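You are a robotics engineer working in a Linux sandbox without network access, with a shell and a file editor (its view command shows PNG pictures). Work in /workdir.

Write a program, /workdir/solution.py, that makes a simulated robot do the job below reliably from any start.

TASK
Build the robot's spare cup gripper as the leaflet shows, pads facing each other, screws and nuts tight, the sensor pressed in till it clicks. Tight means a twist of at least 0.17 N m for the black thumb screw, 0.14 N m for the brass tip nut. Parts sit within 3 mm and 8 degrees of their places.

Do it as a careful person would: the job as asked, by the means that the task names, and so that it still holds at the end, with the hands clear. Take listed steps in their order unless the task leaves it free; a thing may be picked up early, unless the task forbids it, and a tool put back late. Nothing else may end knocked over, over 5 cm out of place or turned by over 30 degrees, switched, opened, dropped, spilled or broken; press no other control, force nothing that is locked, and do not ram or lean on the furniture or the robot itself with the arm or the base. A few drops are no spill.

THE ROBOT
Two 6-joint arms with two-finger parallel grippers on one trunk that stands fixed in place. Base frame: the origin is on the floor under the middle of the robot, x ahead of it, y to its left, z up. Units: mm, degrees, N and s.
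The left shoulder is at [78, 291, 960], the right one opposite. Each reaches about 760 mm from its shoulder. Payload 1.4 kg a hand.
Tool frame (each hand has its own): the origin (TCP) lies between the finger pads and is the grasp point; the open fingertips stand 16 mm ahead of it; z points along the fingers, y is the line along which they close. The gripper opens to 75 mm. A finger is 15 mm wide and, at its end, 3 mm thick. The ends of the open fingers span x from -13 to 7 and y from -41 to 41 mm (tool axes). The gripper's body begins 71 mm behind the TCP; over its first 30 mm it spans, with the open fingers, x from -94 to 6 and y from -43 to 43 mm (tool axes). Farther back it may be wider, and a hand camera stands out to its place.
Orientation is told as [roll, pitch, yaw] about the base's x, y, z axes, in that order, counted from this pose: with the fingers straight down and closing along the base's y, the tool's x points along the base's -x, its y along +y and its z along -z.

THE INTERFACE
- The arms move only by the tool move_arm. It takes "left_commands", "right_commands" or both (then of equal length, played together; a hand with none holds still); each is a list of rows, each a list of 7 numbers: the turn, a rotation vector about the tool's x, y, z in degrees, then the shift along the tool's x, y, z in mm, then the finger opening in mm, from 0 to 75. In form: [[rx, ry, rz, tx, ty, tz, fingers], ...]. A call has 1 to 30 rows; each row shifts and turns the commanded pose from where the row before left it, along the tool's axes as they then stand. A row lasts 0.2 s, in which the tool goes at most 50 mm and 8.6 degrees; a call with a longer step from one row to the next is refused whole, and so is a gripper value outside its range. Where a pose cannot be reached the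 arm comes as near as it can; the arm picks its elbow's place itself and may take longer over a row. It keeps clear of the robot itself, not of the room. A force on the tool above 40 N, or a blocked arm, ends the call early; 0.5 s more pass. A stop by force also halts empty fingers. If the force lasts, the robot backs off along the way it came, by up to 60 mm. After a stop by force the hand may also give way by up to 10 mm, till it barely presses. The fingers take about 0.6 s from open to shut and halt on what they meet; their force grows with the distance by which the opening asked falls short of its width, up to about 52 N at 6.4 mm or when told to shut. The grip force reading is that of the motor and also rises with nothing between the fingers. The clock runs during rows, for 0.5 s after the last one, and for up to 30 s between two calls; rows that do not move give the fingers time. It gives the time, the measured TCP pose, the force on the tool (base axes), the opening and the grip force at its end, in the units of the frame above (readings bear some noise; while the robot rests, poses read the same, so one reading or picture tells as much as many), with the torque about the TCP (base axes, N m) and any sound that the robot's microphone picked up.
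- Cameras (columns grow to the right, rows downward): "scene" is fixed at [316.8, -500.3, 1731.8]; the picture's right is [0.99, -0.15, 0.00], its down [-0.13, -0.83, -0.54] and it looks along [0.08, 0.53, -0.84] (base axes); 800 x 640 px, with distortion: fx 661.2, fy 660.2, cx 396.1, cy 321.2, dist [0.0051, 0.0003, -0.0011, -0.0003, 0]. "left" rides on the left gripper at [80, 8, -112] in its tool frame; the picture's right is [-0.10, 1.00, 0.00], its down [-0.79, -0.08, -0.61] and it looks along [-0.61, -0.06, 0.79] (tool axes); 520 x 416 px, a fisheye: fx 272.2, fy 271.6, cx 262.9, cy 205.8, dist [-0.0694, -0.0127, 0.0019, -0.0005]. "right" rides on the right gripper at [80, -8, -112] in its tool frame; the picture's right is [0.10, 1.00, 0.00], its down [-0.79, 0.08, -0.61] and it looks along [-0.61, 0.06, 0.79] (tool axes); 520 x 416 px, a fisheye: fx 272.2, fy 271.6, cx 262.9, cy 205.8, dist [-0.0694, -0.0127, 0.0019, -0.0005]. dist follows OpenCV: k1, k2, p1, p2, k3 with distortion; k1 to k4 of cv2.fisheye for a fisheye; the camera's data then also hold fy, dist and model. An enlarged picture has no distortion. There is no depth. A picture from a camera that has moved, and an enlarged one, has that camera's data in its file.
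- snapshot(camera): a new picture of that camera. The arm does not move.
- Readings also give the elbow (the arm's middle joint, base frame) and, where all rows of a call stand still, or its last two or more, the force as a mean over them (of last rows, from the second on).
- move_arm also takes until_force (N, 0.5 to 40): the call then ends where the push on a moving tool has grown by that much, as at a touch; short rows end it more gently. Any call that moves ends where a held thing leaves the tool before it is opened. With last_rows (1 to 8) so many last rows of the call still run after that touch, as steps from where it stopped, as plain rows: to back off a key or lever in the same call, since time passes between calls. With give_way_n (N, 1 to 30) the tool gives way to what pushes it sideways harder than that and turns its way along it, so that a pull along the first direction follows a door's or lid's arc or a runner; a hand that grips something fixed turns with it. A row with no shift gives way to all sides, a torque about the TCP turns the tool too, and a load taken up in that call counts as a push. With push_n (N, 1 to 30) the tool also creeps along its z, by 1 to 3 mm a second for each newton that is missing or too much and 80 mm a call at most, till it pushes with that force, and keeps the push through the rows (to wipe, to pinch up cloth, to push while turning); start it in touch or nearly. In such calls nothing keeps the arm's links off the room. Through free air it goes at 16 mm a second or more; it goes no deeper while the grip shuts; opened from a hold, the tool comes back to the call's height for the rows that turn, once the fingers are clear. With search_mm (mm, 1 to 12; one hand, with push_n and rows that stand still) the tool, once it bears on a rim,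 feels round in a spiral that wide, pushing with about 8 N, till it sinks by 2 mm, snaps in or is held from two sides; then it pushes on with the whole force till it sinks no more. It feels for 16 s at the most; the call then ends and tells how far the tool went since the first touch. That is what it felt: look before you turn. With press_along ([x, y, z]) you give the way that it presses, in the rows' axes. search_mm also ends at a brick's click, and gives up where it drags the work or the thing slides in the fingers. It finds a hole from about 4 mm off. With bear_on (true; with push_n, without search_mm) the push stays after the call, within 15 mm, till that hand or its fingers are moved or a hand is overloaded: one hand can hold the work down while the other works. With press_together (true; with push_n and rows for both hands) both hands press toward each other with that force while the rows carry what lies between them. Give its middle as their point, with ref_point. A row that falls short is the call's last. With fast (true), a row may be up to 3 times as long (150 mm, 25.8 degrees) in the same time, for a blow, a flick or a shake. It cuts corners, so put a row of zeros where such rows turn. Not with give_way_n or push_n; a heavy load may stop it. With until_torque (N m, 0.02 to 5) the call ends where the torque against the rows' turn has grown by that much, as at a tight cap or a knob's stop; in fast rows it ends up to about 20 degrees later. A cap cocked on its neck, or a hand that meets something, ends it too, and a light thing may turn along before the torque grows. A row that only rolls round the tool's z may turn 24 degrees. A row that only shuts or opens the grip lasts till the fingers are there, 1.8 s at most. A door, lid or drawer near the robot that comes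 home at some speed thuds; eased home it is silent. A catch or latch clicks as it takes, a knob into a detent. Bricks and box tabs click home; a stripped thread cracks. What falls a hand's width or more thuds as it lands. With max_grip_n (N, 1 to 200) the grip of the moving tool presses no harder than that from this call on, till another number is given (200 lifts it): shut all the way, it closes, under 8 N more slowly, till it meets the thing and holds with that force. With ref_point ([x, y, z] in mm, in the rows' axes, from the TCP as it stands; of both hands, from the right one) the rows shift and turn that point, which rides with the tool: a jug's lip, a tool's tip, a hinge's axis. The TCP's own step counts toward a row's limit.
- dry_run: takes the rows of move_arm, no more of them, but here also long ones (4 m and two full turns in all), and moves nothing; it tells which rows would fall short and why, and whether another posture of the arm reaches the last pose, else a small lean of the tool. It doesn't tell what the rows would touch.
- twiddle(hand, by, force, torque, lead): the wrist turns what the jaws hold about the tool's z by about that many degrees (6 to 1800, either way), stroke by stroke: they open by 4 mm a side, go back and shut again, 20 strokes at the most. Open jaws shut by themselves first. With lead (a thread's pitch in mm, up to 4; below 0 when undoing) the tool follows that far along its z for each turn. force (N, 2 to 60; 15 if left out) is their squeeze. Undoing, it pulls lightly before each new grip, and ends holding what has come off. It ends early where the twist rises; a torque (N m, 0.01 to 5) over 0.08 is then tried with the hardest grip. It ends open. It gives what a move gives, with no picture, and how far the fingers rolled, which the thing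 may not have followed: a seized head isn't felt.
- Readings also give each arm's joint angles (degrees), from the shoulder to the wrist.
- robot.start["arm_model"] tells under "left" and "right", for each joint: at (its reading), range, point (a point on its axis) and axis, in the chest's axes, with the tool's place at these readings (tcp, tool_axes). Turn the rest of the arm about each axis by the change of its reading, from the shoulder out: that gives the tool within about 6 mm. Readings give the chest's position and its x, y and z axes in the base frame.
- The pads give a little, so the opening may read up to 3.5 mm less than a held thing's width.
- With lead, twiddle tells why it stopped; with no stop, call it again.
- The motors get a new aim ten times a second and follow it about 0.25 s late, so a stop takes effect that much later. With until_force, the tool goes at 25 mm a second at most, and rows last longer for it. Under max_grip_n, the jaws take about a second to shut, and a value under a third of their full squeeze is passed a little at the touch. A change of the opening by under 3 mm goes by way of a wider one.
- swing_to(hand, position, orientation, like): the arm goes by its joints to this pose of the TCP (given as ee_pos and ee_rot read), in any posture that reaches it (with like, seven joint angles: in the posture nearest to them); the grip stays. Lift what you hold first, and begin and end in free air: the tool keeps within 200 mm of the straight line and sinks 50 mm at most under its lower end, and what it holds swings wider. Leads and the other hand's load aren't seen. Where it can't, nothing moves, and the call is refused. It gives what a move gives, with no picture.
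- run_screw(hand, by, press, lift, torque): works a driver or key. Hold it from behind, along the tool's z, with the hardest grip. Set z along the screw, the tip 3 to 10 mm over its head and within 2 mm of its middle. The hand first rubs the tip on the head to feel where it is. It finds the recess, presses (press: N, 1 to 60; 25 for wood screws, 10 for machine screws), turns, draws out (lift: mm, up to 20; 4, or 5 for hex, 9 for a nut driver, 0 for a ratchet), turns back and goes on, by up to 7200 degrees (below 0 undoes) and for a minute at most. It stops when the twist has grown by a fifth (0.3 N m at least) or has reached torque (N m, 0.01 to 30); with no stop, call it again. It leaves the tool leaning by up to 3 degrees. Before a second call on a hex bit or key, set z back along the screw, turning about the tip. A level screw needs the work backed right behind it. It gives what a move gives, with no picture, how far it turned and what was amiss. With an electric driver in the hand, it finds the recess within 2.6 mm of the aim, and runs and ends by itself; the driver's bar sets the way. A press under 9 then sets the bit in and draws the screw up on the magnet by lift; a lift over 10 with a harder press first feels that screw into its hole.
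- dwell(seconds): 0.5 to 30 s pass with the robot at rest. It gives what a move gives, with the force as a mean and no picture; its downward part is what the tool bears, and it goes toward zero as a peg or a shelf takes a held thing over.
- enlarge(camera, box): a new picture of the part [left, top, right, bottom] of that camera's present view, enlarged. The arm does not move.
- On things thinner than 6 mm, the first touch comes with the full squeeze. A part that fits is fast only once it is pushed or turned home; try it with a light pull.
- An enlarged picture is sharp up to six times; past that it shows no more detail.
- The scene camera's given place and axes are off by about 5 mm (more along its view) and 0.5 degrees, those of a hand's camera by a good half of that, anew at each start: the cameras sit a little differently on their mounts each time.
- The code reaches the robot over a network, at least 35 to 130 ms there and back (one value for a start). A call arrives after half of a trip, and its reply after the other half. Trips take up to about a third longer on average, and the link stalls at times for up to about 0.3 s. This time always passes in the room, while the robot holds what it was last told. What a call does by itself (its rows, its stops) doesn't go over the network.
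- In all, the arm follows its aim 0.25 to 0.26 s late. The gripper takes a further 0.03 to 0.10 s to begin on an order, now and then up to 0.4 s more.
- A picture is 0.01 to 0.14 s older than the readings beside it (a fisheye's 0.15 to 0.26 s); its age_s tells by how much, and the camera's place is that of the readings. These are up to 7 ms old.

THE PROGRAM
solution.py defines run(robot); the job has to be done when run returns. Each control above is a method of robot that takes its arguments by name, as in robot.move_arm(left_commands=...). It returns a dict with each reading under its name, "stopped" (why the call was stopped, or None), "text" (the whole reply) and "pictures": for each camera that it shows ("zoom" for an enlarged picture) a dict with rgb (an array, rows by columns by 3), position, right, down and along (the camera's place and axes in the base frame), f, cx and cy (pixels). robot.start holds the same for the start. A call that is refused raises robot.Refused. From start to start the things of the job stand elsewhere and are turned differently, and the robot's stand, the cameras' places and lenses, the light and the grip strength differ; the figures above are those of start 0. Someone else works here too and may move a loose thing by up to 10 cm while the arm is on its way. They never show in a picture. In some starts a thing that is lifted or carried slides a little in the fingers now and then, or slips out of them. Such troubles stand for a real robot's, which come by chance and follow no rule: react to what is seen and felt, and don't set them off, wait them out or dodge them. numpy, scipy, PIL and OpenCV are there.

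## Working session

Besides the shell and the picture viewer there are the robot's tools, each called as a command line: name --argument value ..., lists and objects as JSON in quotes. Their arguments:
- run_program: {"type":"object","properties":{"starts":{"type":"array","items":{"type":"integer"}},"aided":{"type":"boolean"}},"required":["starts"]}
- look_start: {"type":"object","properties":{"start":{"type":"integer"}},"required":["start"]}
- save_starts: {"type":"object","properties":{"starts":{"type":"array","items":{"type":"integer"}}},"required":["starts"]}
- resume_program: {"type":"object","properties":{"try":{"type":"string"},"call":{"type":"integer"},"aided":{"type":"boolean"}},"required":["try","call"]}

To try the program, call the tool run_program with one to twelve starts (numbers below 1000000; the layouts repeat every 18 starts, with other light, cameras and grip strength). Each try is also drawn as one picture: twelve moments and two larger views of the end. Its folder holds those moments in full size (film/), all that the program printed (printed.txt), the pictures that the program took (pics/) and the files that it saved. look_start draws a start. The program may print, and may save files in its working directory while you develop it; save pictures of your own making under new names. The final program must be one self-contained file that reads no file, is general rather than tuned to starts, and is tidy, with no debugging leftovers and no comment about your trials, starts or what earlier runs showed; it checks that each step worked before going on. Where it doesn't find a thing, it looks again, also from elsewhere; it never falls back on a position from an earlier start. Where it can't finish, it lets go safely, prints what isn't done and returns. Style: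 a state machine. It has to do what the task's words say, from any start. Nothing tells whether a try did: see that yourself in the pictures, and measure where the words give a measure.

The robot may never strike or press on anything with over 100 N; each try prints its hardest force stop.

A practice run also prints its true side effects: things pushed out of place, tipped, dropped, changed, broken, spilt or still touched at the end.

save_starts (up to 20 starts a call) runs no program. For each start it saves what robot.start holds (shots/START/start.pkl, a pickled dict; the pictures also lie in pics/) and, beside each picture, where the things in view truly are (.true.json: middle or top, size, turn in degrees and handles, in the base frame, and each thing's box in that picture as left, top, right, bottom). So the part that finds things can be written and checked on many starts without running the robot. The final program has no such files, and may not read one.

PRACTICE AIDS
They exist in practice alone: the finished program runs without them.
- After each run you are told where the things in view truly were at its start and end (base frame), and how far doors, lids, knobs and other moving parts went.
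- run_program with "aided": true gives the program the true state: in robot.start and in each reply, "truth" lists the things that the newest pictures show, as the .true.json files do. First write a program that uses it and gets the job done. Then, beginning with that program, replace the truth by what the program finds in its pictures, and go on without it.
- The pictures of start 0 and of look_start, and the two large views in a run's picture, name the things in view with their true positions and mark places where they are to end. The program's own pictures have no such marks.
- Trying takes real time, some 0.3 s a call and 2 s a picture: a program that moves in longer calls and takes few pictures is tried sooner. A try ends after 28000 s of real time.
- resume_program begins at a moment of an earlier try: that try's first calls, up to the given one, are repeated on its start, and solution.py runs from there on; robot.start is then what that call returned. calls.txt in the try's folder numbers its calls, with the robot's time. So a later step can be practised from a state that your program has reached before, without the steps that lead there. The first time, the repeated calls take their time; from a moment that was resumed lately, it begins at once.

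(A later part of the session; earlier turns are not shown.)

View /workdir/view/m.png

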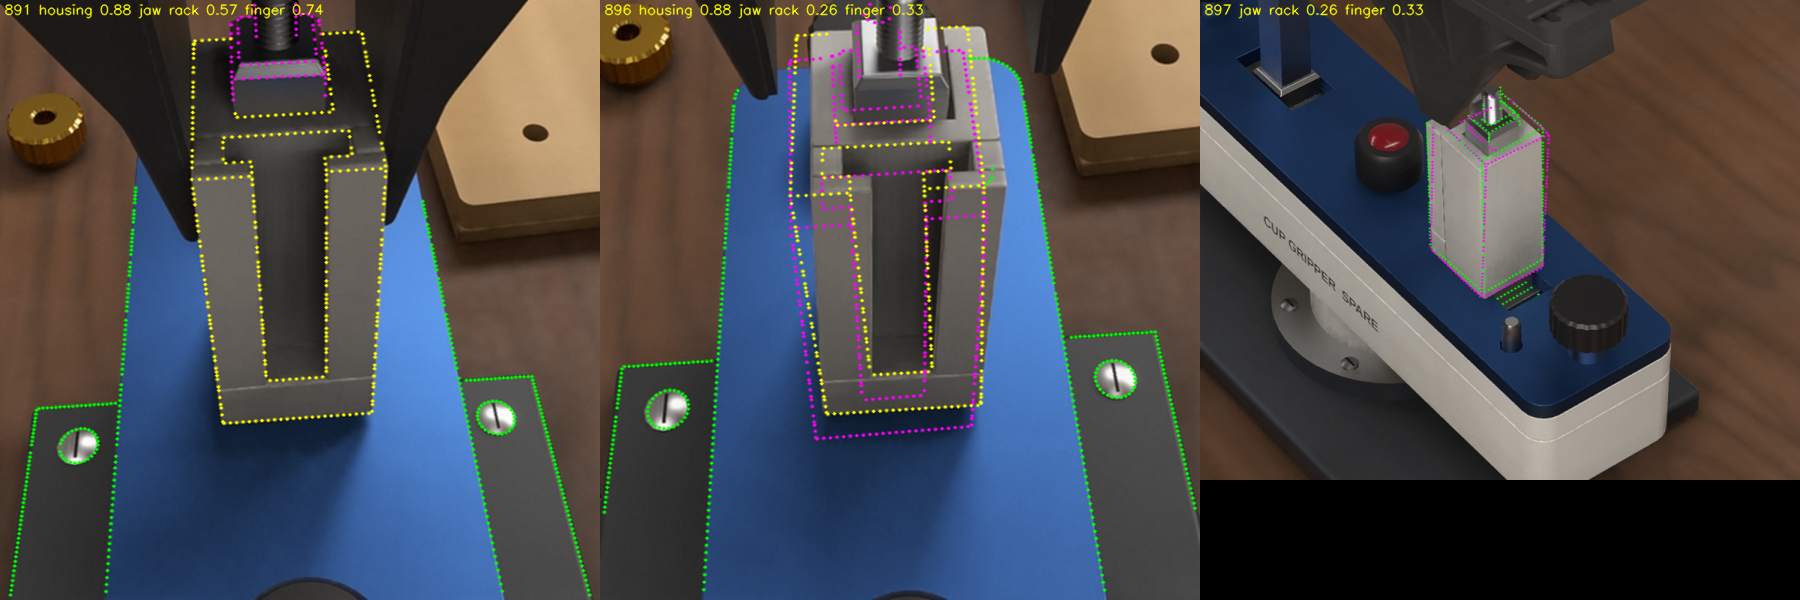

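```bash
cd /workdir; ls; wc -l src/*.py dev/*.py dev/*.sh; ls runs | tail -50
```

```text
dev
pics
runs
shots
solution.py
src
start0
view
   118 src/m1_geom.py
   136 src/m2_kin.py
   192 src/m3_shapes.py
   315 src/m4_parts.py
   224 src/m5_vision.py
   271 src/m6_arm.py
   307 src/m7_cell.py
   161 src/m8_finder.py
   177 src/m9_plan.py
   289 src/ma_skills.py
   153 src/mb_job.py
     4 dev/d_b.py
    15 dev/d_bl.py
    39 dev/d_cal.py
    19 dev/d_cal2.py
    32 dev/d_col.py
    22 dev/d_dry.py
    27 dev/d_dry2.py
    58 dev/d_fing.py
    12 dev/d_fing2.py
    23 dev/d_fr.py
    23 dev/d_fr2.py
    15 dev/d_fr3.py
    31 dev/d_house.py
    23 dev/d_kn.py
   102 dev/d_parts.py
    19 dev/d_sim.py
    16 dev/d_st.py
     7 dev/d_tw.py
     6 dev/d_x.py
    52 dev/dims.py
    18 dev/ed.py
    19 dev/emu.py
   105 dev/harness.py
    18 dev/leaf.py
    16 dev/mont.py
    43 dev/off.py
    32 dev/sf.py
     4 dev/show7.py
    27 dev/sol_collect.py
     9 dev/t0.py
     4 dev/t1.py
    28 dev/t_find.py
    18 dev/t_id.py
    24 dev/t_plan.py
     6 dev/t_str.py
    16 dev/truths.py
    65 dev/util.py
     4 dev/lg.sh
     7 dev/rs.sh
  3351 total
001_start0
004_start0
005_start0
005_start18
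006_start0
007_start0
008_start0
008_start1
009_start0
010_start0
010_start16
011_start100
011_start104
011_start105
011_start107
011_start92
011_start93
011_start94
011_start96
011_start99
012_start0
012_start104
013_start0
013_start18
014_start0
014_start18
015_start0
015_start104
016_start104
017_start104
018_start104
019_start104
020_start104
021_start104
022_start104
023_start104
024_start104
025_start104
026_start0
027_start104
028_start104
029_start104
030_start104
```

```bash
cd /workdir; cat src/m1_geom.py src/m2_kin.py src/m3_shapes.py
```

```text
import functools
import itertools

import cv2
import numpy as np
from scipy.spatial import ConvexHull
from scipy.spatial.transform import Rotation


# ----------------------------------------------------------------------------
# Poses: 4 x 4 matrices in mm; angles in degrees
# ----------------------------------------------------------------------------

UP = np.array([0.0, 0.0, 1.0])
FINGERS_DOWN = np.diag([-1.0, 1.0, -1.0])


def norm(v):
    return np.linalg.norm(v, axis=-1)


def unit(v):
    v = np.asarray(v, float)
    return v / np.maximum(norm(v), 1e-12)[..., None]


def wrap(angle, period=360.0):
    return (angle + period / 2) % period - period / 2


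def turn(vector):
    return cv2.Rodrigues(np.radians(np.asarray(vector, float)))[0]


def turn_of(matrix):
    return Rotation.from_matrix(matrix).as_rotvec(degrees=True)


def pose(position=(0, 0, 0), axes=None):
    result = np.eye(4)
    result[:3, 3] = position
    if axes is not None:
        result[:3, :3] = axes
    return result


def flat(x=0.0, y=0.0, z=0.0, yaw=0.0):
    return pose((x, y, z), turn((0, 0, yaw)))


def spin(x=0.0, y=0.0, z=0.0):
    return pose(axes=turn((x, y, z)))


def inv(frame):
    return np.linalg.inv(frame)


def apply(frame, points):
    return np.asarray(points, float) @ frame[:3, :3].T + frame[:3, 3]


def shifted(frame, by):
    return pose(frame[:3, 3] + by, frame[:3, :3])


def step(vector):
    """The pose of a shift (first three numbers) and a turn (last three)."""
    return pose(vector[:3], turn(vector[3:]))


def step_of(frame):
    return np.r_[frame[:3, 3], turn_of(frame[:3, :3])]


def gap(a, b):
    """Distance and angle between two poses."""
    between = step_of(inv(a) @ b)
    return norm(between[:3]), norm(between[3:])


def blend(a, b, share):
    return a @ step(step_of(inv(a) @ b) * share)


def yaw_of(frame):
    return np.degrees(np.arctan2(frame[1, 0] - frame[0, 1], frame[0, 0] + frame[1, 1]))


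def tilt_of(frame):
    return np.degrees(np.arccos(np.clip(frame[2, 2], -1, 1)))


def carry_step(frame):
    """The matrix that tells a step of this frame as a step of the frame it is given in."""
    axes = frame[:3, :3]
    return np.block([[axes, np.radians(np.cross(frame[:3, 3], axes.T).T)], [np.zeros((3, 3)), axes]])


def grid(*axes):
    return np.stack(np.meshgrid(*axes, indexing="ij"), -1).reshape(-1, len(axes)).astype(float)


def span(reach, pitch):
    count = int(np.ceil(reach / pitch))
    return np.linspace(-reach, reach, 2 * count + 1)


def turns(vectors):
    """Many turns at once, as poses."""
    result = np.tile(np.eye(4), (len(vectors), 1, 1))
    result[:, :3, :3] = Rotation.from_rotvec(vectors, degrees=True).as_matrix()
    return result


def orbit(frame, centre, angles):
    """A frame, turned by each of these angles about the vertical through a point."""
    return pose(centre) @ turns(np.outer(angles, UP)) @ pose(-centre) @ frame
from m1_geom import *


# ----------------------------------------------------------------------------
# Kinematics of one arm
# ----------------------------------------------------------------------------

class Chain:
    """Forward and inverse kinematics, from the arm model that the robot reports."""

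    MOVING = [0, 1, 3, 4, 5, 6]
    SQUARE = np.array([0.0, 0, 90, 90, 90, 0])

    def __init__(self, model, chest):
        self.limits = np.array(model["range"])[self.MOVING]
        self.zero = np.array(model["at"])[self.MOVING]
        self.points = np.array(model["point"])[self.MOVING] + chest
        self.axes = unit(np.array(model["axis"])[self.MOVING])
        self.tool = pose(np.add(model["tcp"], chest),
                         Rotation.from_matrix(np.transpose(model["tool_axes"])).as_matrix())
        self.tool, self.points, self.axes = self.forward(self.SQUARE)
        self.zero = self.SQUARE
        self.base = np.r_[self.points[0, :2], self.points[1, 2]]
        self.signs = np.sign([self.axes[0, 2], self.axes[4, 0], self.axes[5, 2]])
        wrist = np.r_[self.points[5, :2], self.points[4, 2]]
        forearm = self.points[3] - self.points[2]
        self.wrist_in_tool = apply(inv(self.tool), wrist)
        self.shoulder_out = self.points[1, 0] - self.points[0, 0]
        self.upper_length = norm(self.points[2] - self.points[1])
        self.fore_length = norm(forearm)
        self.fore_rise = np.arctan2(forearm[2], forearm[0])
        self.wrist_length = self.points[3, 2] - wrist[2]

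    def forward(self, joints):
        """The tool's pose, and a point on and the direction of each joint's axis."""
        carried, points, axes = np.eye(4), [], []
        for point, axis, angle in zip(self.points, self.axes, joints - self.zero):
            points.append(apply(carried, point))
            axes.append(carried[:3, :3] @ axis)
            rotation = turn(axis * angle)
            carried = carried @ pose(point - rotation @ point, rotation)
        return carried @ self.tool, np.array(points), np.array(axes)

    def inverse(self, tools):
        """Joint angles for many tool poses, and the degrees that each has to spare (below 0: out of reach)."""
        tools = np.asarray(tools).reshape(-1, 4, 4)
        wrist = tools[:, :3, :3] @ self.wrist_in_tool + tools[:, :3, 3] - self.base
        heading = np.arctan2(wrist[:, 1], wrist[:, 0])
        out = np.stack([np.cos(heading), np.sin(heading), 0 * heading], 1)
        side = np.stack([-out[:, 1], out[:, 0], 0 * heading], 1)
        along = tools[:, :3, 2]
        lean = np.arctan2((along * out).sum(1), -along[:, 2])
        swing = np.arcsin(np.clip((along * side).sum(1), -1, 1))
        cross_axis = out * np.cos(lean)[:, None] + UP * np.sin(lean)[:, None]
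        roll = np.arctan2(-(cross_axis * tools[:, :3, 1]).sum(1), -(cross_axis * tools[:, :3, 0]).sum(1))
        far = norm(wrist[:, :2]) - self.shoulder_out - self.wrist_length * np.sin(lean)
        high = wrist[:, 2] + self.wrist_length * np.cos(lean)
        upper, fore = self.upper_length, self.fore_length
        cosine = (far ** 2 + high ** 2 - upper ** 2 - fore ** 2) / (2 * upper * fore)
        bend = np.arccos(np.clip(cosine, -1, 1))
        shoulder = np.arctan2(far, high) - np.arctan2(fore * np.sin(bend), upper + fore * np.cos(bend))
        elbow = bend + self.fore_rise
        joints = np.degrees(np.stack([heading * self.signs[0], shoulder, elbow, np.pi - lean - shoulder - elbow,
                                      np.pi / 2 + swing * self.signs[1], roll * self.signs[2]], 1))
        spare = np.minimum(joints - self.limits[:, 0], self.limits[:, 1] - joints).min(1)
        stretch = (upper + fore - np.hypot(far, high)) * 0.6
        return joints, np.minimum(np.minimum(spare, stretch), (norm(wrist[:, :2]) - 110) * 0.5)


class Calibration:
    """Learns where the hand camera truly is at given joint readings, from sightings of the housing.

    Unknowns: a small misplacement before and after each joint, and each joint's offset, sag and gain.
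    """

    MASSES = np.array([1.3, 1.0, 0.45, 0.4, 0.6])
    MIDDLE = np.array([0.0, 30, 80, 50, 90, 0])
    PLAY = np.array([0.17, 0.06, 0.06, 0.12, 0.15, 0.15])
    SPREAD = np.r_[[12, 12, 6, 0.8, 0.8, 1.0], np.tile([0.8, 0.8, 0.8, 0.35, 0.35, 0.35], 5),
                   [3, 3, 3, 0.5, 0.5, 0.5], [1.5, 1.5, 1.5, 3, 3, 3], [0.01, 0.1, 0.2, 0.5, 0.5, 0.5], [0.2] * 6]

    def __init__(self, chain, mount):
        self.chain, self.mount = chain, mount
        self.errors = np.zeros(len(self.SPREAD))
        self.doubt = np.diag(self.SPREAD ** 2)
        self.sightings = []

    def loads(self, joints):
        tool, points, axes = self.chain.forward(joints)
        centres = np.vstack([(points[1:4] + points[2:5]) / 2, points[5], apply(tool, (-44, 0, -90))])
        levers = centres[None] - points[:, None]
        moments = (axes[:, None, 1] * levers[..., 0] - axes[:, None, 0] * levers[..., 1]) * self.MASSES * 9.81e-3
        return np.triu(moments, -1).sum(1)

    def camera(self, joints, with_jacobian=False):
        chain, loads, travel = self.chain, self.loads(joints), (joints - self.MIDDLE) / 60
        links, (offset, sag, gain) = self.errors[:42].reshape(7, 6), self.errors[42:].reshape(3, 6)
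        angles = joints - chain.zero + offset + sag * loads + gain * travel
        end = chain.tool @ self.mount
        legs = np.diff(np.vstack([np.zeros(3), chain.points, end[:3, 3]]), axis=0)
        frames, carried = [], np.eye(4)
        for k in range(7):
            carried = carried @ pose(legs[k] + links[k, :3], turn(links[k, 3:]))
            frames.append(carried)
            carried = carried @ pose(axes=turn(chain.axes[k] * angles[k]) if k < 6 else end[:3, :3])
        if not with_jacobian:
            return carried
        blocks = [carry_step(inv(carried) @ frame) for frame in frames]
        turns = np.stack([block[:, 3:] @ axis for block, axis in zip(blocks, chain.axes)], 1)
        return carried, np.hstack(blocks + [turns, turns * loads, turns * travel])

    def uncertainty(self, joints):
        """The covariance of a step of the predicted camera."""
        jacobian = self.camera(joints, True)[1]
        play = jacobian[:, 42:48] * self.PLAY
        return jacobian @ self.doubt @ jacobian.T + play @ play.T

    def learn(self, joints, camera, covariance):
        self.sightings = [old for old in self.sightings if np.abs(old["joints"] - joints).max() > 6]
        self.sightings.append({"joints": joints, "camera": camera, "covariance": covariance})
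        young = len(self.sightings) < 25
        for _ in range(3 if young else 1):
            for sighting in self.sightings if young else self.sightings[-1:]:
                predicted, jacobian = self.camera(sighting["joints"], True)
                play = jacobian[:, 42:48] * self.PLAY
                sighting.update(jacobian=jacobian, weight=np.linalg.inv(sighting["covariance"] + play @ play.T),
                                target=step_of(inv(predicted) @ sighting["camera"]) + jacobian @ self.errors)
            jacobians, weights, targets = (np.array([sighting[key] for sighting in self.sightings])
                                           for key in ("jacobian", "weight", "target"))
            trust = np.ones(len(targets))
            for _ in range(4):
                weighted = (weights @ jacobians * trust[:, None, None]).reshape(-1, len(self.errors))
                self.doubt = np.linalg.inv(weighted.T @ jacobians.reshape(weighted.shape) + np.diag(self.SPREAD ** -2.0))
                self.errors = self.doubt @ weighted.T @ targets.ravel()
                misses = targets - jacobians @ self.errors
                trust = 1 / (1 + np.einsum("ni,nij,nj->n", misses, weights, misses) / 25)
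from m1_geom import *


# ----------------------------------------------------------------------------
# Shapes: edges to match in pictures, convex blocks that hide edges and need clearance
# ----------------------------------------------------------------------------

def rect(x0, x1, y0, y1, radius=0.0):
    corners = [(x1, y1), (x0, y1), (x0, y0), (x1, y0)]
    if not radius:
        return np.array(corners, float)
    arcs = []
    for k, (corner, inward) in enumerate(zip(corners, [(-1, -1), (1, -1), (1, 1), (-1, 1)])):
        angles = np.radians(np.linspace(0, 90, 7) + 90 * k)
        arcs.append(corner + radius * (np.array(inward) + np.c_[np.cos(angles), np.sin(angles)]))
    return np.vstack(arcs)


def square(side, x=0.0, y=0.0):
    return rect(x - side / 2, x + side / 2, y - side / 2, y + side / 2)


def circle(radius, x=0.0, y=0.0, count=60):
    angles = np.linspace(0, 2 * np.pi, count, endpoint=False)
    return np.c_[x + radius * np.cos(angles), y + radius * np.sin(angles)]


def raised(outline, z):
    return np.c_[outline, np.full(len(outline), float(z))]


class Shape:
    def __init__(self, name):
        self.name = name
        self.paths, self.barrels, self.blocks = [], [], []
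        self.cache = {}

    def line(self, *points):
        self.paths.append(np.array(points, float))

    def rim(self, outline, z):
        self.line(*raised(np.vstack([outline, outline[:1]]), z))

    def uprights(self, outline, z0, z1):
        for x, y in outline:
            self.line((x, y, z0), (x, y, z1))

    def hull(self, points):
        hull = ConvexHull(points)
        self.blocks.append((hull.points[hull.vertices], np.unique(hull.equations.round(5), axis=0)))

    def block(self, outline, z0, z1, top=None):
        self.hull(np.vstack([raised(outline, z0), raised(outline if top is None else top, z1)]))

    def box(self, outline, z0, z1):
        self.block(outline, z0, z1)
        self.rim(outline, z0)
        self.rim(outline, z1)
        self.uprights(outline, z0, z1)

    def pierced(self, outer, inner, z0, z1):
        """Four blocks round a rectangular opening."""
        low, high = inner.min(0), inner.max(0)
        for axis in (0, 1):
            for clamp, limit in ((np.minimum, low[axis]), (np.maximum, high[axis])):
                part = outer.copy()
                part[:, axis] = clamp(part[:, axis], limit)
                self.block(part, z0, z1)

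    def barrel(self, radius, z0, z1, x=0.0, y=0.0):
        self.barrels.append((np.array([x, y]), radius, z0, z1))
        self.block(circle(radius, x, y, 20), z0, z1)

    def cone(self, r0, z0, r1, z1):
        self.block(circle(r0, count=20), z0, z1, circle(r1, count=20))
        self.rim(circle(r1), z1)

    def add(self, other, place):
        """Take in the edges and blocks of another shape; place may mirror it."""
        for path in other.paths:
            self.line(*apply(place, path))
        for points, _ in other.blocks:
            self.hull(apply(place, points))

    def corners(self):
        if "corners" not in self.cache:
            self.cache["corners"] = np.vstack([points for points, _ in self.blocks])
        return self.cache["corners"]

    def ball(self):
        """The centre and radius of a ball that holds the shape."""
        if "ball" not in self.cache:
            centre = (self.corners().min(0) + self.corners().max(0)) / 2
            self.cache["ball"] = centre, norm(self.corners() - centre).max()
        return self.cache["ball"]

    def cloud(self):
        """Points along the edges of all blocks."""
        if "cloud" not in self.cache:
            strands = [self.corners()]
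            for points, planes in self.blocks:
                touching = (np.abs(points @ planes[:, :3].T + planes[:, 3]) < 0.01).astype(int)
                for a, b in zip(*np.nonzero(np.triu(touching @ touching.T, 1) > 1)):
                    count = min(int(norm(points[a] - points[b]) / 7), 20)
                    strands.append(np.linspace(points[a], points[b], count + 2)[1:-1])
            points = np.vstack(strands)
            self.cache["cloud"] = points[np.unique((points / 2).round(), axis=0, return_index=True)[1]]
        return self.cache["cloud"]

    def planes(self):
        if "planes" not in self.cache:
            sizes = [len(planes) for _, planes in self.blocks]
            self.cache["planes"] = (np.vstack([planes for _, planes in self.blocks]).astype(np.float32),
                                    np.cumsum([0] + sizes[:-1]))
        return self.cache["planes"]

    def distance(self, points):
        """A lower bound on how far each point lies outside; below 0 inside."""
        planes, firsts = self.planes()
        heights = np.asarray(points, np.float32) @ planes[:, :3].T + planes[:, 3]
        return np.maximum.reduceat(heights, firsts, axis=-1).min(-1)

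    def hides(self, points, eye, grow):
        """Which of the points this shape, grown by so much, hides from the eye."""
        planes, firsts = self.planes()
        heights = points.astype(np.float32) @ planes[:, :3].T + (planes[:, 3] - np.float32(grow))
        rates = (planes[:, :3] @ eye + planes[:, 3] - grow).astype(np.float32) - heights
        rates[np.abs(rates) < 1e-6] = 1e-6
        crossing = -heights / rates
        enter = np.maximum.reduceat(np.where(rates < 0, crossing, 0), firsts, axis=1)
        leave = np.minimum.reduceat(np.where(rates > 0, crossing, 1), firsts, axis=1)
        return (np.maximum(enter, 0) < np.minimum(leave, 1)).any(1)

    def edge_points(self, eye, spacing):
        """Points on the edges that the eye sees, their directions and the number of their edge."""
        spacing = 2 ** (round(2 * np.log2(spacing)) / 2)
        if spacing not in self.cache:
            self.cache[spacing] = [along_path(path, spacing) for path in self.paths]
        strands = list(self.cache[spacing])
        for centre, radius, z0, z1 in self.barrels:
            away = eye[:2] - centre
            opening = np.arccos(min(1.0, radius / max(norm(away), 1e-6)))
            for angle in np.arctan2(away[1], away[0]) + np.array([opening, -opening]):
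                x, y = centre + radius * np.array([np.cos(angle), np.sin(angle)])
                strands.append(along_path(np.array([(x, y, z0), (x, y, z1)]), spacing))
        points = np.vstack([strand[0] for strand in strands])
        directions = np.vstack([strand[1] for strand in strands])
        numbers = np.repeat(np.arange(len(strands)), [len(strand[0]) for strand in strands])
        across = norm(np.cross(directions, unit(points - eye)))
        seen = (np.arange(len(points)) * 0.618 % 1 < across + 0.1) & (across > 0.15)
        seen[seen] = ~self.hides(points[seen], eye, -0.06)
        return points[seen], directions[seen], numbers[seen]


def along_path(path, spacing):
    legs = np.diff(path, axis=0)
    ends = np.r_[0, np.cumsum(norm(legs))]
    count = max(int(round(ends[-1] / spacing)), 8 if len(path) > 8 else 1)
    at = (np.arange(count) + 0.5) * ends[-1] / count
    leg = np.searchsorted(ends, at) - 1
    directions = unit(legs)[leg]
    return path[leg] + directions * (at - ends[leg])[:, None], directions


def clearance(shape, frame, other, other_frame, enough):
    """The room between two shapes, as far as it is less than enough."""
    between = inv(frame) @ other_frame
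    (centre, radius), (other_centre, other_radius) = shape.ball(), other.ball()
    if norm(apply(between, other_centre) - centre) > radius + other_radius + enough:
        return enough
    room = enough
    for solid, probe, place in ((shape, other, between), (other, shape, inv(between))):
        centre, radius = probe.ball()
        if solid.distance(apply(place, centre)) > radius + enough:
            return enough
        points = apply(place, probe.cloud())
        near = ((points > solid.corners().min(0) - enough) & (points < solid.corners().max(0) + enough)).all(1)
        if near.any():
            room = min(room, float(solid.distance(points[near]).min()))
    return room


def hidden(points, eye, shape, frame, grow=0.0):
    """Which of the points a placed shape hides from the eye."""
    centre, radius = shape.ball()
    result = np.zeros(len(points), bool)
    rays, towards = unit(points - eye), apply(frame, centre) - eye
    near = towards @ towards - np.maximum(rays @ towards, 0) ** 2 < (radius + grow) ** 2
    if near.any():
        back = inv(frame)
        result[near] = shape.hides(apply(back, points[near]), apply(back, eye), grow)
    return result
```

```bash
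cd /workdir; cat src/m4_parts.py
```

```text
from m3_shapes import *


# ----------------------------------------------------------------------------
# The kit. A part's origin lies at its foot, on the axis that it goes in along; x points to the housing's middle.
# ----------------------------------------------------------------------------

TABLE = 740.0
HOUSING_HEIGHT = 70.0


def housing_shape():
    shape, outer, pocket = Shape("housing"), rect(-114, 114, -28, 28, 8), rect(-78, 78, -19.5, 19.5)
    for outline, z in ((outer, 0), (outer, -37), (pocket, 0), (pocket, -9.75)):
        shape.rim(outline, z)
    shape.pierced(outer, pocket, -9.75, 0)
    shape.block(outer, -37, -9.75)
    for side in (1, -1):
        shape.rim(circle(3.4, 102 * side), 0)
        shape.rim(circle(3.2, 86 * side, -17 * side), 0)
    shape.block(square(6), -9.75, -2.4)
    shape.rim(square(6), -2.4)
    shape.rim(square(4), -0.9)
    shape.block(circle(28, count=12), -61, -37)
    shape.block(circle(40, count=16), -61, -53)
    shape.box(rect(-89.3, 89.3, -59.2, 59.2), -70, -61)
    for x, y in grid((-78, 78), (-48, 48)):
        shape.rim(circle(4.3, x, y), -59.5)
    return shape


def pinion_shape():
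    shape, bore = Shape("pinion"), square(6.5)
    angles = np.radians(np.arange(16)[:, None] * 22.5 + [-8.9, -3, 3, 8.9]).ravel()
    teeth = np.c_[np.cos(angles), np.sin(angles)] * np.tile([8.62, 10.2, 10.2, 8.62], 16)[:, None]
    shape.rim(teeth, 9)
    shape.rim(bore, 9)
    shape.rim(bore, 0)
    shape.pierced(circle(8.6, count=16), bore, 0, 9)
    return shape


def rack_shape():
    shape = Shape("jaw rack")
    shape.box(rect(-11, 82, 9.9, 18.9), 0.3, 9.7)
    shape.box(rect(-10.9, 10.5, -9.3, 9.9), 0.3, 9.7)
    for side, z0, z1, z2 in ((16, 9.7, 16.8, 18.2), (11.9, 18.2, 79.5, 81)):
        shape.box(square(side), z0, z1)
        shape.block(square(side), z1, z2, square(side - 2))
        shape.rim(square(side - 2), z2)
    shape.barrel(2.6, 81, 91)
    shape.cone(2.6, 91, 1.7, 93)
    return shape


def dowel_shape():
    shape = Shape("dowel")
    shape.barrel(3, 2, 24)
    shape.cone(3, 24, 2, 26)
    shape.cone(3, 2, 2, 0)
    return shape


def cover_shape():
    shape, outer = Shape("cover"), rect(-114, 114, -28, 28, 8)
    shape.rim(outer, 0.2)
    shape.rim(outer, 6)
    shape.rim(circle(5), 6)
    for side in (1, -1):
        window = side * rect(42, 74, -8.4, 8.4)
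        shape.rim(window, 6)
        shape.rim(window, 0.2)
        shape.rim(circle(3.4, 102 * side), 6)
        shape.rim(circle(3.25, 86 * side, -17 * side), 6)
        shape.pierced(side * np.maximum(outer, (0, -28)), window, 0, 6)
    return shape


def screw_shape():
    shape = Shape("thumb screw")
    for radius, z0, z1 in ((2.65, 0.6, 14), (5.95, 14, 25), (11.95, 25, 35.2)):
        shape.barrel(radius, z0, z1)
        shape.rim(circle(radius), z0)
    shape.rim(circle(11.95), 35.2)
    shape.block(circle(10.75, count=20), 35, 36)
    return shape


def sensor_shape():
    shape = Shape("sensor")
    for radius, z0, z1 in ((4.6, 0, 5), (11, 5, 16.8)):
        shape.barrel(radius, z0, z1)
        shape.rim(circle(radius), z0)
    shape.cone(11, 16.8, 9.55, 19)
    shape.rim(circle(11), 16.8)
    shape.rim(circle(6.55), 19)
    return shape


def finger_shape():
    shape, outer, bore = Shape("finger"), rect(-9.9, 17, -11.85, 11.85), square(12.7)
    half = np.array([(-9.9, 11.85), (17, 11.85), (17, 4.55), (14.5, 4.55), (14.5, 8), (9.95, 8)])
    shape.rim(np.vstack([half, half[::-1] * (1, -1)]), 56)
    shape.rim(bore, 56)
    shape.rim(bore, 0)
    shape.rim(outer, 0)
    shape.uprights(outer, 0, 56)
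    shape.line((17, 4.55, 56), (17, 4.55, 11.2), (17, -4.55, 11.2), (17, -4.55, 56))
    shape.pierced(rect(-9.9, 9.95, -11.85, 11.85), bore, 0, 56)
    shape.block(rect(9, 17, -11.85, 11.85), 0, 11.2)
    for side in (1, -1):
        shape.block(rect(9, 17, 8 * side, 11.85 * side), 0, 56)
        shape.block(rect(14.5, 17, 4.55 * side, 11.85 * side), 0, 56)
    return shape


def pad_shape():
    shape, face = Shape("pad"), np.array([(0, 15.9), (7.35, 15.9), (3.9, 0), (7.35, -15.9), (0, -15.9)])
    shape.rim(face, 0)
    shape.rim(face, 45)
    shape.uprights(face, 0, 45)
    for side in (1, -1):
        shape.block(np.vstack([face[:3], [(0, -0.2), (3.9, -0.2)]]) * (1, side), 0, 45)
    shape.box(rect(-7.35, -3.8, -7.57, 7.57), 0.8, 44.2)
    shape.box(rect(-4, 0.1, -4.05, 4.05), 0.8, 44.2)
    return shape


def plate_shape():
    shape, outer, bore = Shape("tip plate"), rect(-10, 20, -12, 12, 3), square(13)
    for outline, z in itertools.product((outer, bore), (0, 9)):
        shape.rim(outline, z)
    for x, y in grid((-7, 17), (-9, 9)):
        shape.barrels.append((np.array([x, y]), 3, 0, 9))
    shape.pierced(outer, bore, 0, 9)
    return shape


def nut_shape():
    shape = Shape("tip nut")
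    for radius, z0, z1 in ((8.2, 0, 4.1), (10.85, 4.1, 13)):
        shape.barrel(radius, z0, z1)
        shape.rim(circle(radius), z0)
    shape.rim(circle(10.85), 13)
    shape.block(circle(9.8, count=20), 12.8, 13.7)
    shape.rim(circle(3.95), 13.7)
    shape.rim(circle(3.95), 0)
    return shape


@functools.lru_cache(None)
def jaws_shape(opening):
    """The robot's own fingers, in the tool's frame."""
    jaw, tip = Shape("jaw"), [(5.7, 0, 15.8), (5.7, 2.85, 15.8), (-5.35, 2.85, 16), (-5.35, 0, 16)]
    waist = [(6, 0, 3.1), (6, 7.75, -12.35), (-24.4, 7.75, -12.35), (-16.9, 0, 3.1)]
    root = [(6, 3.2, -50), (6, 23.4, -50), (-52, 23.4, -50), (-57.5, 2.95, -42)]
    jaw.line(root[3], waist[3], tip[3], tip[0], tip[1], waist[1], root[1])
    jaw.hull(tip + waist)
    jaw.hull(waist + root)
    jaw.hull(root + list(grid((6, -80), (3, 25), (-54,))))
    jaw.hull(grid((6, -94), (2, 25), (-54, -72)))
    shape = Shape("jaws")
    shape.add(jaw, flat(y=opening / 2))
    shape.add(jaw, np.diag([1.0, -1, 1, 1]) @ flat(y=opening / 2))
    shape.hull(grid((7, -94), (-48, 48), (-64, -100)))
    return shape


@functools.lru_cache(None)
def wrist_shape():
    """What rides behind the fingers: the motors, and the camera on its stalk."""
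    shape = Shape("wrist")
    shape.block(circle(31, -44, count=8), -140, -100)
    shape.block(circle(48, -44, count=8), -205, -135)
    shape.block(rect(-20, 85, -14, 14), -134, -116)
    shape.hull([(x, y, z) for x, z in ((90, -102), (68, -119), (85, -142), (108, -124)) for y in (-23, 23)])
    return shape


def board_shape():
    shape, outer = Shape("board"), rect(-125, 125, -60, 60, 3)
    shape.block(outer, 0, 16)
    shape.rim(outer, 0)
    for outline in [outer] + BOARD_HOLES:
        shape.rim(outline, 16)
    return shape


def cradle_shape():
    shape = Shape("cradle")
    shape.block(rect(-100, 100, -8, 8), -12, -0.5)
    for x in (-30, 30):
        shape.block(rect(x - 5, x + 5, -34, 34), -12, -0.5)
    return shape


def leaflet_shape():
    shape = Shape("leaflet")
    face = [(-211, 0, 2), (211, 0, 2), (211, -151.5, 264), (-211, -151.5, 264)]
    shape.line(*face, face[0])
    shape.hull(face + [(x, y - 5, z - 2) for x, y, z in face])
    shape.block(rect(-211, 211, -190, -5), 0, 2)
    return shape


class Kind:
    """One sort of part.

    colour: its hue against the table's, how far that may stray, and its darkest and lightest tone.
    turns: how many turns about its axis look alike (0: it is round). flips: it looks alike upside down.
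    grips: for each, the point that the pads close on, their heading, the width, and how far behind
    the fingertips that point may lie.
    """

    def __init__(self, shape, count, weight_centre, colour, grips, turns=1, flips=False):
        self.name, self.shape, self.count, self.colour, self.grips = shape.name, shape, count, colour, grips
        self.weight_centre = np.array(weight_centre, float)
        self.height = shape.corners()[:, 2].max()
        self.round = turns == 0
        self.turns = turns
        self.alike = [flat(yaw=yaw) for yaw in np.arange(0, 360, 360 / (turns or 24))]
        if flips:
            self.alike += [turned @ flat(z=self.height) @ spin(x=180) for turned in self.alike]
        self.alike = np.array(self.alike)

    def rests(self):
        """The poses in which it can lie on a level face, centred over the origin, each with its angle of tipping."""
        corners, rests = self.shape.corners(), []
        for down in np.vstack([-UP, UP, np.unique(ConvexHull(corners).equations[:, :3].round(3), axis=0)]):
            down = unit((norm(down[:2]), 0, down[2]) if self.round or self.turns > 2 else down)
            axis = np.cross(down, -UP)
            frame = spin(*unit(axis if norm(axis) > 1e-6 else (0, 1, 0)) * np.degrees(np.arccos(-down[2])))
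            points, weight = apply(frame, corners), apply(frame, self.weight_centre)
            floor = points[:, 2].min()
            foot = cv2.convexHull(points[points[:, 2] < floor + 0.9, :2].astype(np.float32))
            tipping = np.degrees(np.arctan2(cv2.pointPolygonTest(foot, tuple(weight[:2]), True), weight[2] - floor))
            if not rests or tipping > 10 and all((self.alike[:, :3, :3] @ rest[2, :3] @ down).min() > -0.99 for rest, _ in rests):
                rests.append((shifted(frame, -np.r_[apply(frame, self.shape.ball()[0])[:2], floor]), tipping))
        return rests

    def yaws(self, rest, pitch):
        """The turns of a resting part about the vertical that differ from one another."""
        if abs(rest[2, 2]) < 0.99:
            return np.arange(0, 360, pitch)
        return np.arange(0, 360 / self.turns if self.turns else 1, pitch)

    def nearest(self, frame, other):
        """Of the poses that look like frame, the one that is turned least from the other."""
        choices = frame @ self.alike
        best = choices[np.argmax(np.einsum("nij,ij->n", choices[:, :3, :3], other[:3, :3]))]
        return best @ flat(yaw=yaw_of(inv(best) @ other)) if self.round else best


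DOWEL_HOLES = [(100, 30), (50, 30)]
BOARD_HOLES = ([circle(3.5, *spot) for spot in DOWEL_HOLES + [(100, -32), (40, -32)]] + [circle(5.5, -20, -32)]
               + [rect(x - 8.2, x + 8.2, y - 16.5, y + 16.5) for x, y in ((-35, 30), (-95, 5))])
BRASS, ORANGE, BLUE, WOOD = (92, 25, -9, 9), (55, 25, -9, 9), (222, 20, -9, 9), (105, 35, 0.3, 9)
STEEL, WHITE, GREY, BLACK = (217, 45, -9, 9), (217, 45, -0.1, 9), (217, 45, -0.8, 1), (265, 95, -9, 0.35)

HOUSING, CRADLE, LEAFLET = housing_shape(), cradle_shape(), leaflet_shape()
BOARD = Kind(board_shape(), 1, (0, 0, 8), WOOD, [])
PINION = Kind(pinion_shape(), 1, (0, 0, 4.5), BRASS,
              [((0, 0, 5.5), heading, 20, (3.5, 2)) for heading in (0, 22.5, 45, 67.5)], turns=4, flips=True)
RACK = Kind(rack_shape(), 2, (12.5, 5, 23.5), STEEL, [((0, 0, z), heading, 12, (9,)) for z in (68, 45) for heading in (0, 90)])
DOWEL = Kind(dowel_shape(), 2, (0, 0, 13), STEEL, [((0, 0, 21), 0, 6, (6, 3, 0, -2))], turns=0, flips=True)
COVER = Kind(cover_shape(), 1, (0, 0, 3), BLUE, [((x, 0, 3.5), 0, 56, (6, 3, 1.5, 0)) for x in (0, 12, 24)], turns=2)
SCREW = Kind(screw_shape(), 2, (0, 0, 25), BLACK, [((0, 0, 30.5), 0, 24, (3, 1.5))], turns=0)
SENSOR = Kind(sensor_shape(), 1, (0, 0, 11.5), BLACK, [((0, 0, 13), 0, 22, (3.5, 2))], turns=0)
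FINGER = Kind(finger_shape(), 2, (3, 0, 27), WHITE,
              [((3.5, 0, z), heading, width, (9, 5)) for z in (44, 28, 12) for heading, width in ((0, 24), (90, 27))])
PAD = Kind(pad_shape(), 2, (0.5, 0, 22.5), ORANGE, [((3.7, 0, 34), 0, 32, (9, 4, 0))], flips=True)
PLATE = Kind(plate_shape(), 2, (6.5, 0, 4.5), GREY,
             [((5, 0, 4.5), heading, width, (2.5, 1)) for heading, width in ((0, 24), (90, 30))], flips=True)
NUT = Kind(nut_shape(), 2, (0, 0, 7.5), BRASS, [((0, 0, 9), 0, 22, (6, 4, 2))], turns=0)
KINDS = [PINION, RACK, DOWEL, COVER, SCREW, SENSOR, FINGER, PAD, PLATE, NUT]
THREADED = [SCREW, NUT]


class Seat:
    """Where one part goes: its place on the housing, or on the part in another seat.

    entries: the heights over that place at which it has to pass an opening or a pin, the highest first.
    """

    def __init__(self, kind, place, entries, base=None):
        self.kind, self.place, self.entries, self.base = kind, place, entries, base
        self.part, self.fastened = None, kind not in (SCREW, SENSOR, NUT)

    def root(self):
        return self.base.root() if self.base else self

    def home(self, housing):
        """Where the part belongs, with the racks in their places."""
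        return (self.base.home(housing) if self.base else housing) @ self.place

    def frame(self, housing):
        return (self.base.part.frame if self.base else housing) @ self.place


def leaflet_steps():
    """The seats, step by step as the leaflet lists them; within a step the order is free."""
    ends = flat(), flat(yaw=180)
    racks = [Seat(RACK, end @ flat(-58, -0.1, -10), [10]) for end in ends]
    fingers = [Seat(FINGER, flat(z=18.2), [75, 63], rack) for rack in racks]
    return [[Seat(PINION, flat(z=-9.8), [9])],
            racks,
            [Seat(DOWEL, end @ flat(-86, 17, -10), [10]) for end in ends],
            [Seat(COVER, flat(), [83, 71, 16])],
            [Seat(SCREW, end @ flat(-102, 0, -8), [14]) for end in ends],
            [Seat(SENSOR, flat(z=1), [5])],
            fingers,
            [Seat(PAD, flat(17.3, 0, 11.2), [45], finger) for finger in fingers],
            [Seat(PLATE, flat(z=74.2), [19, 7], rack) for rack in racks],
            [Seat(NUT, flat(z=83.2), [10], rack) for rack in racks]]
```

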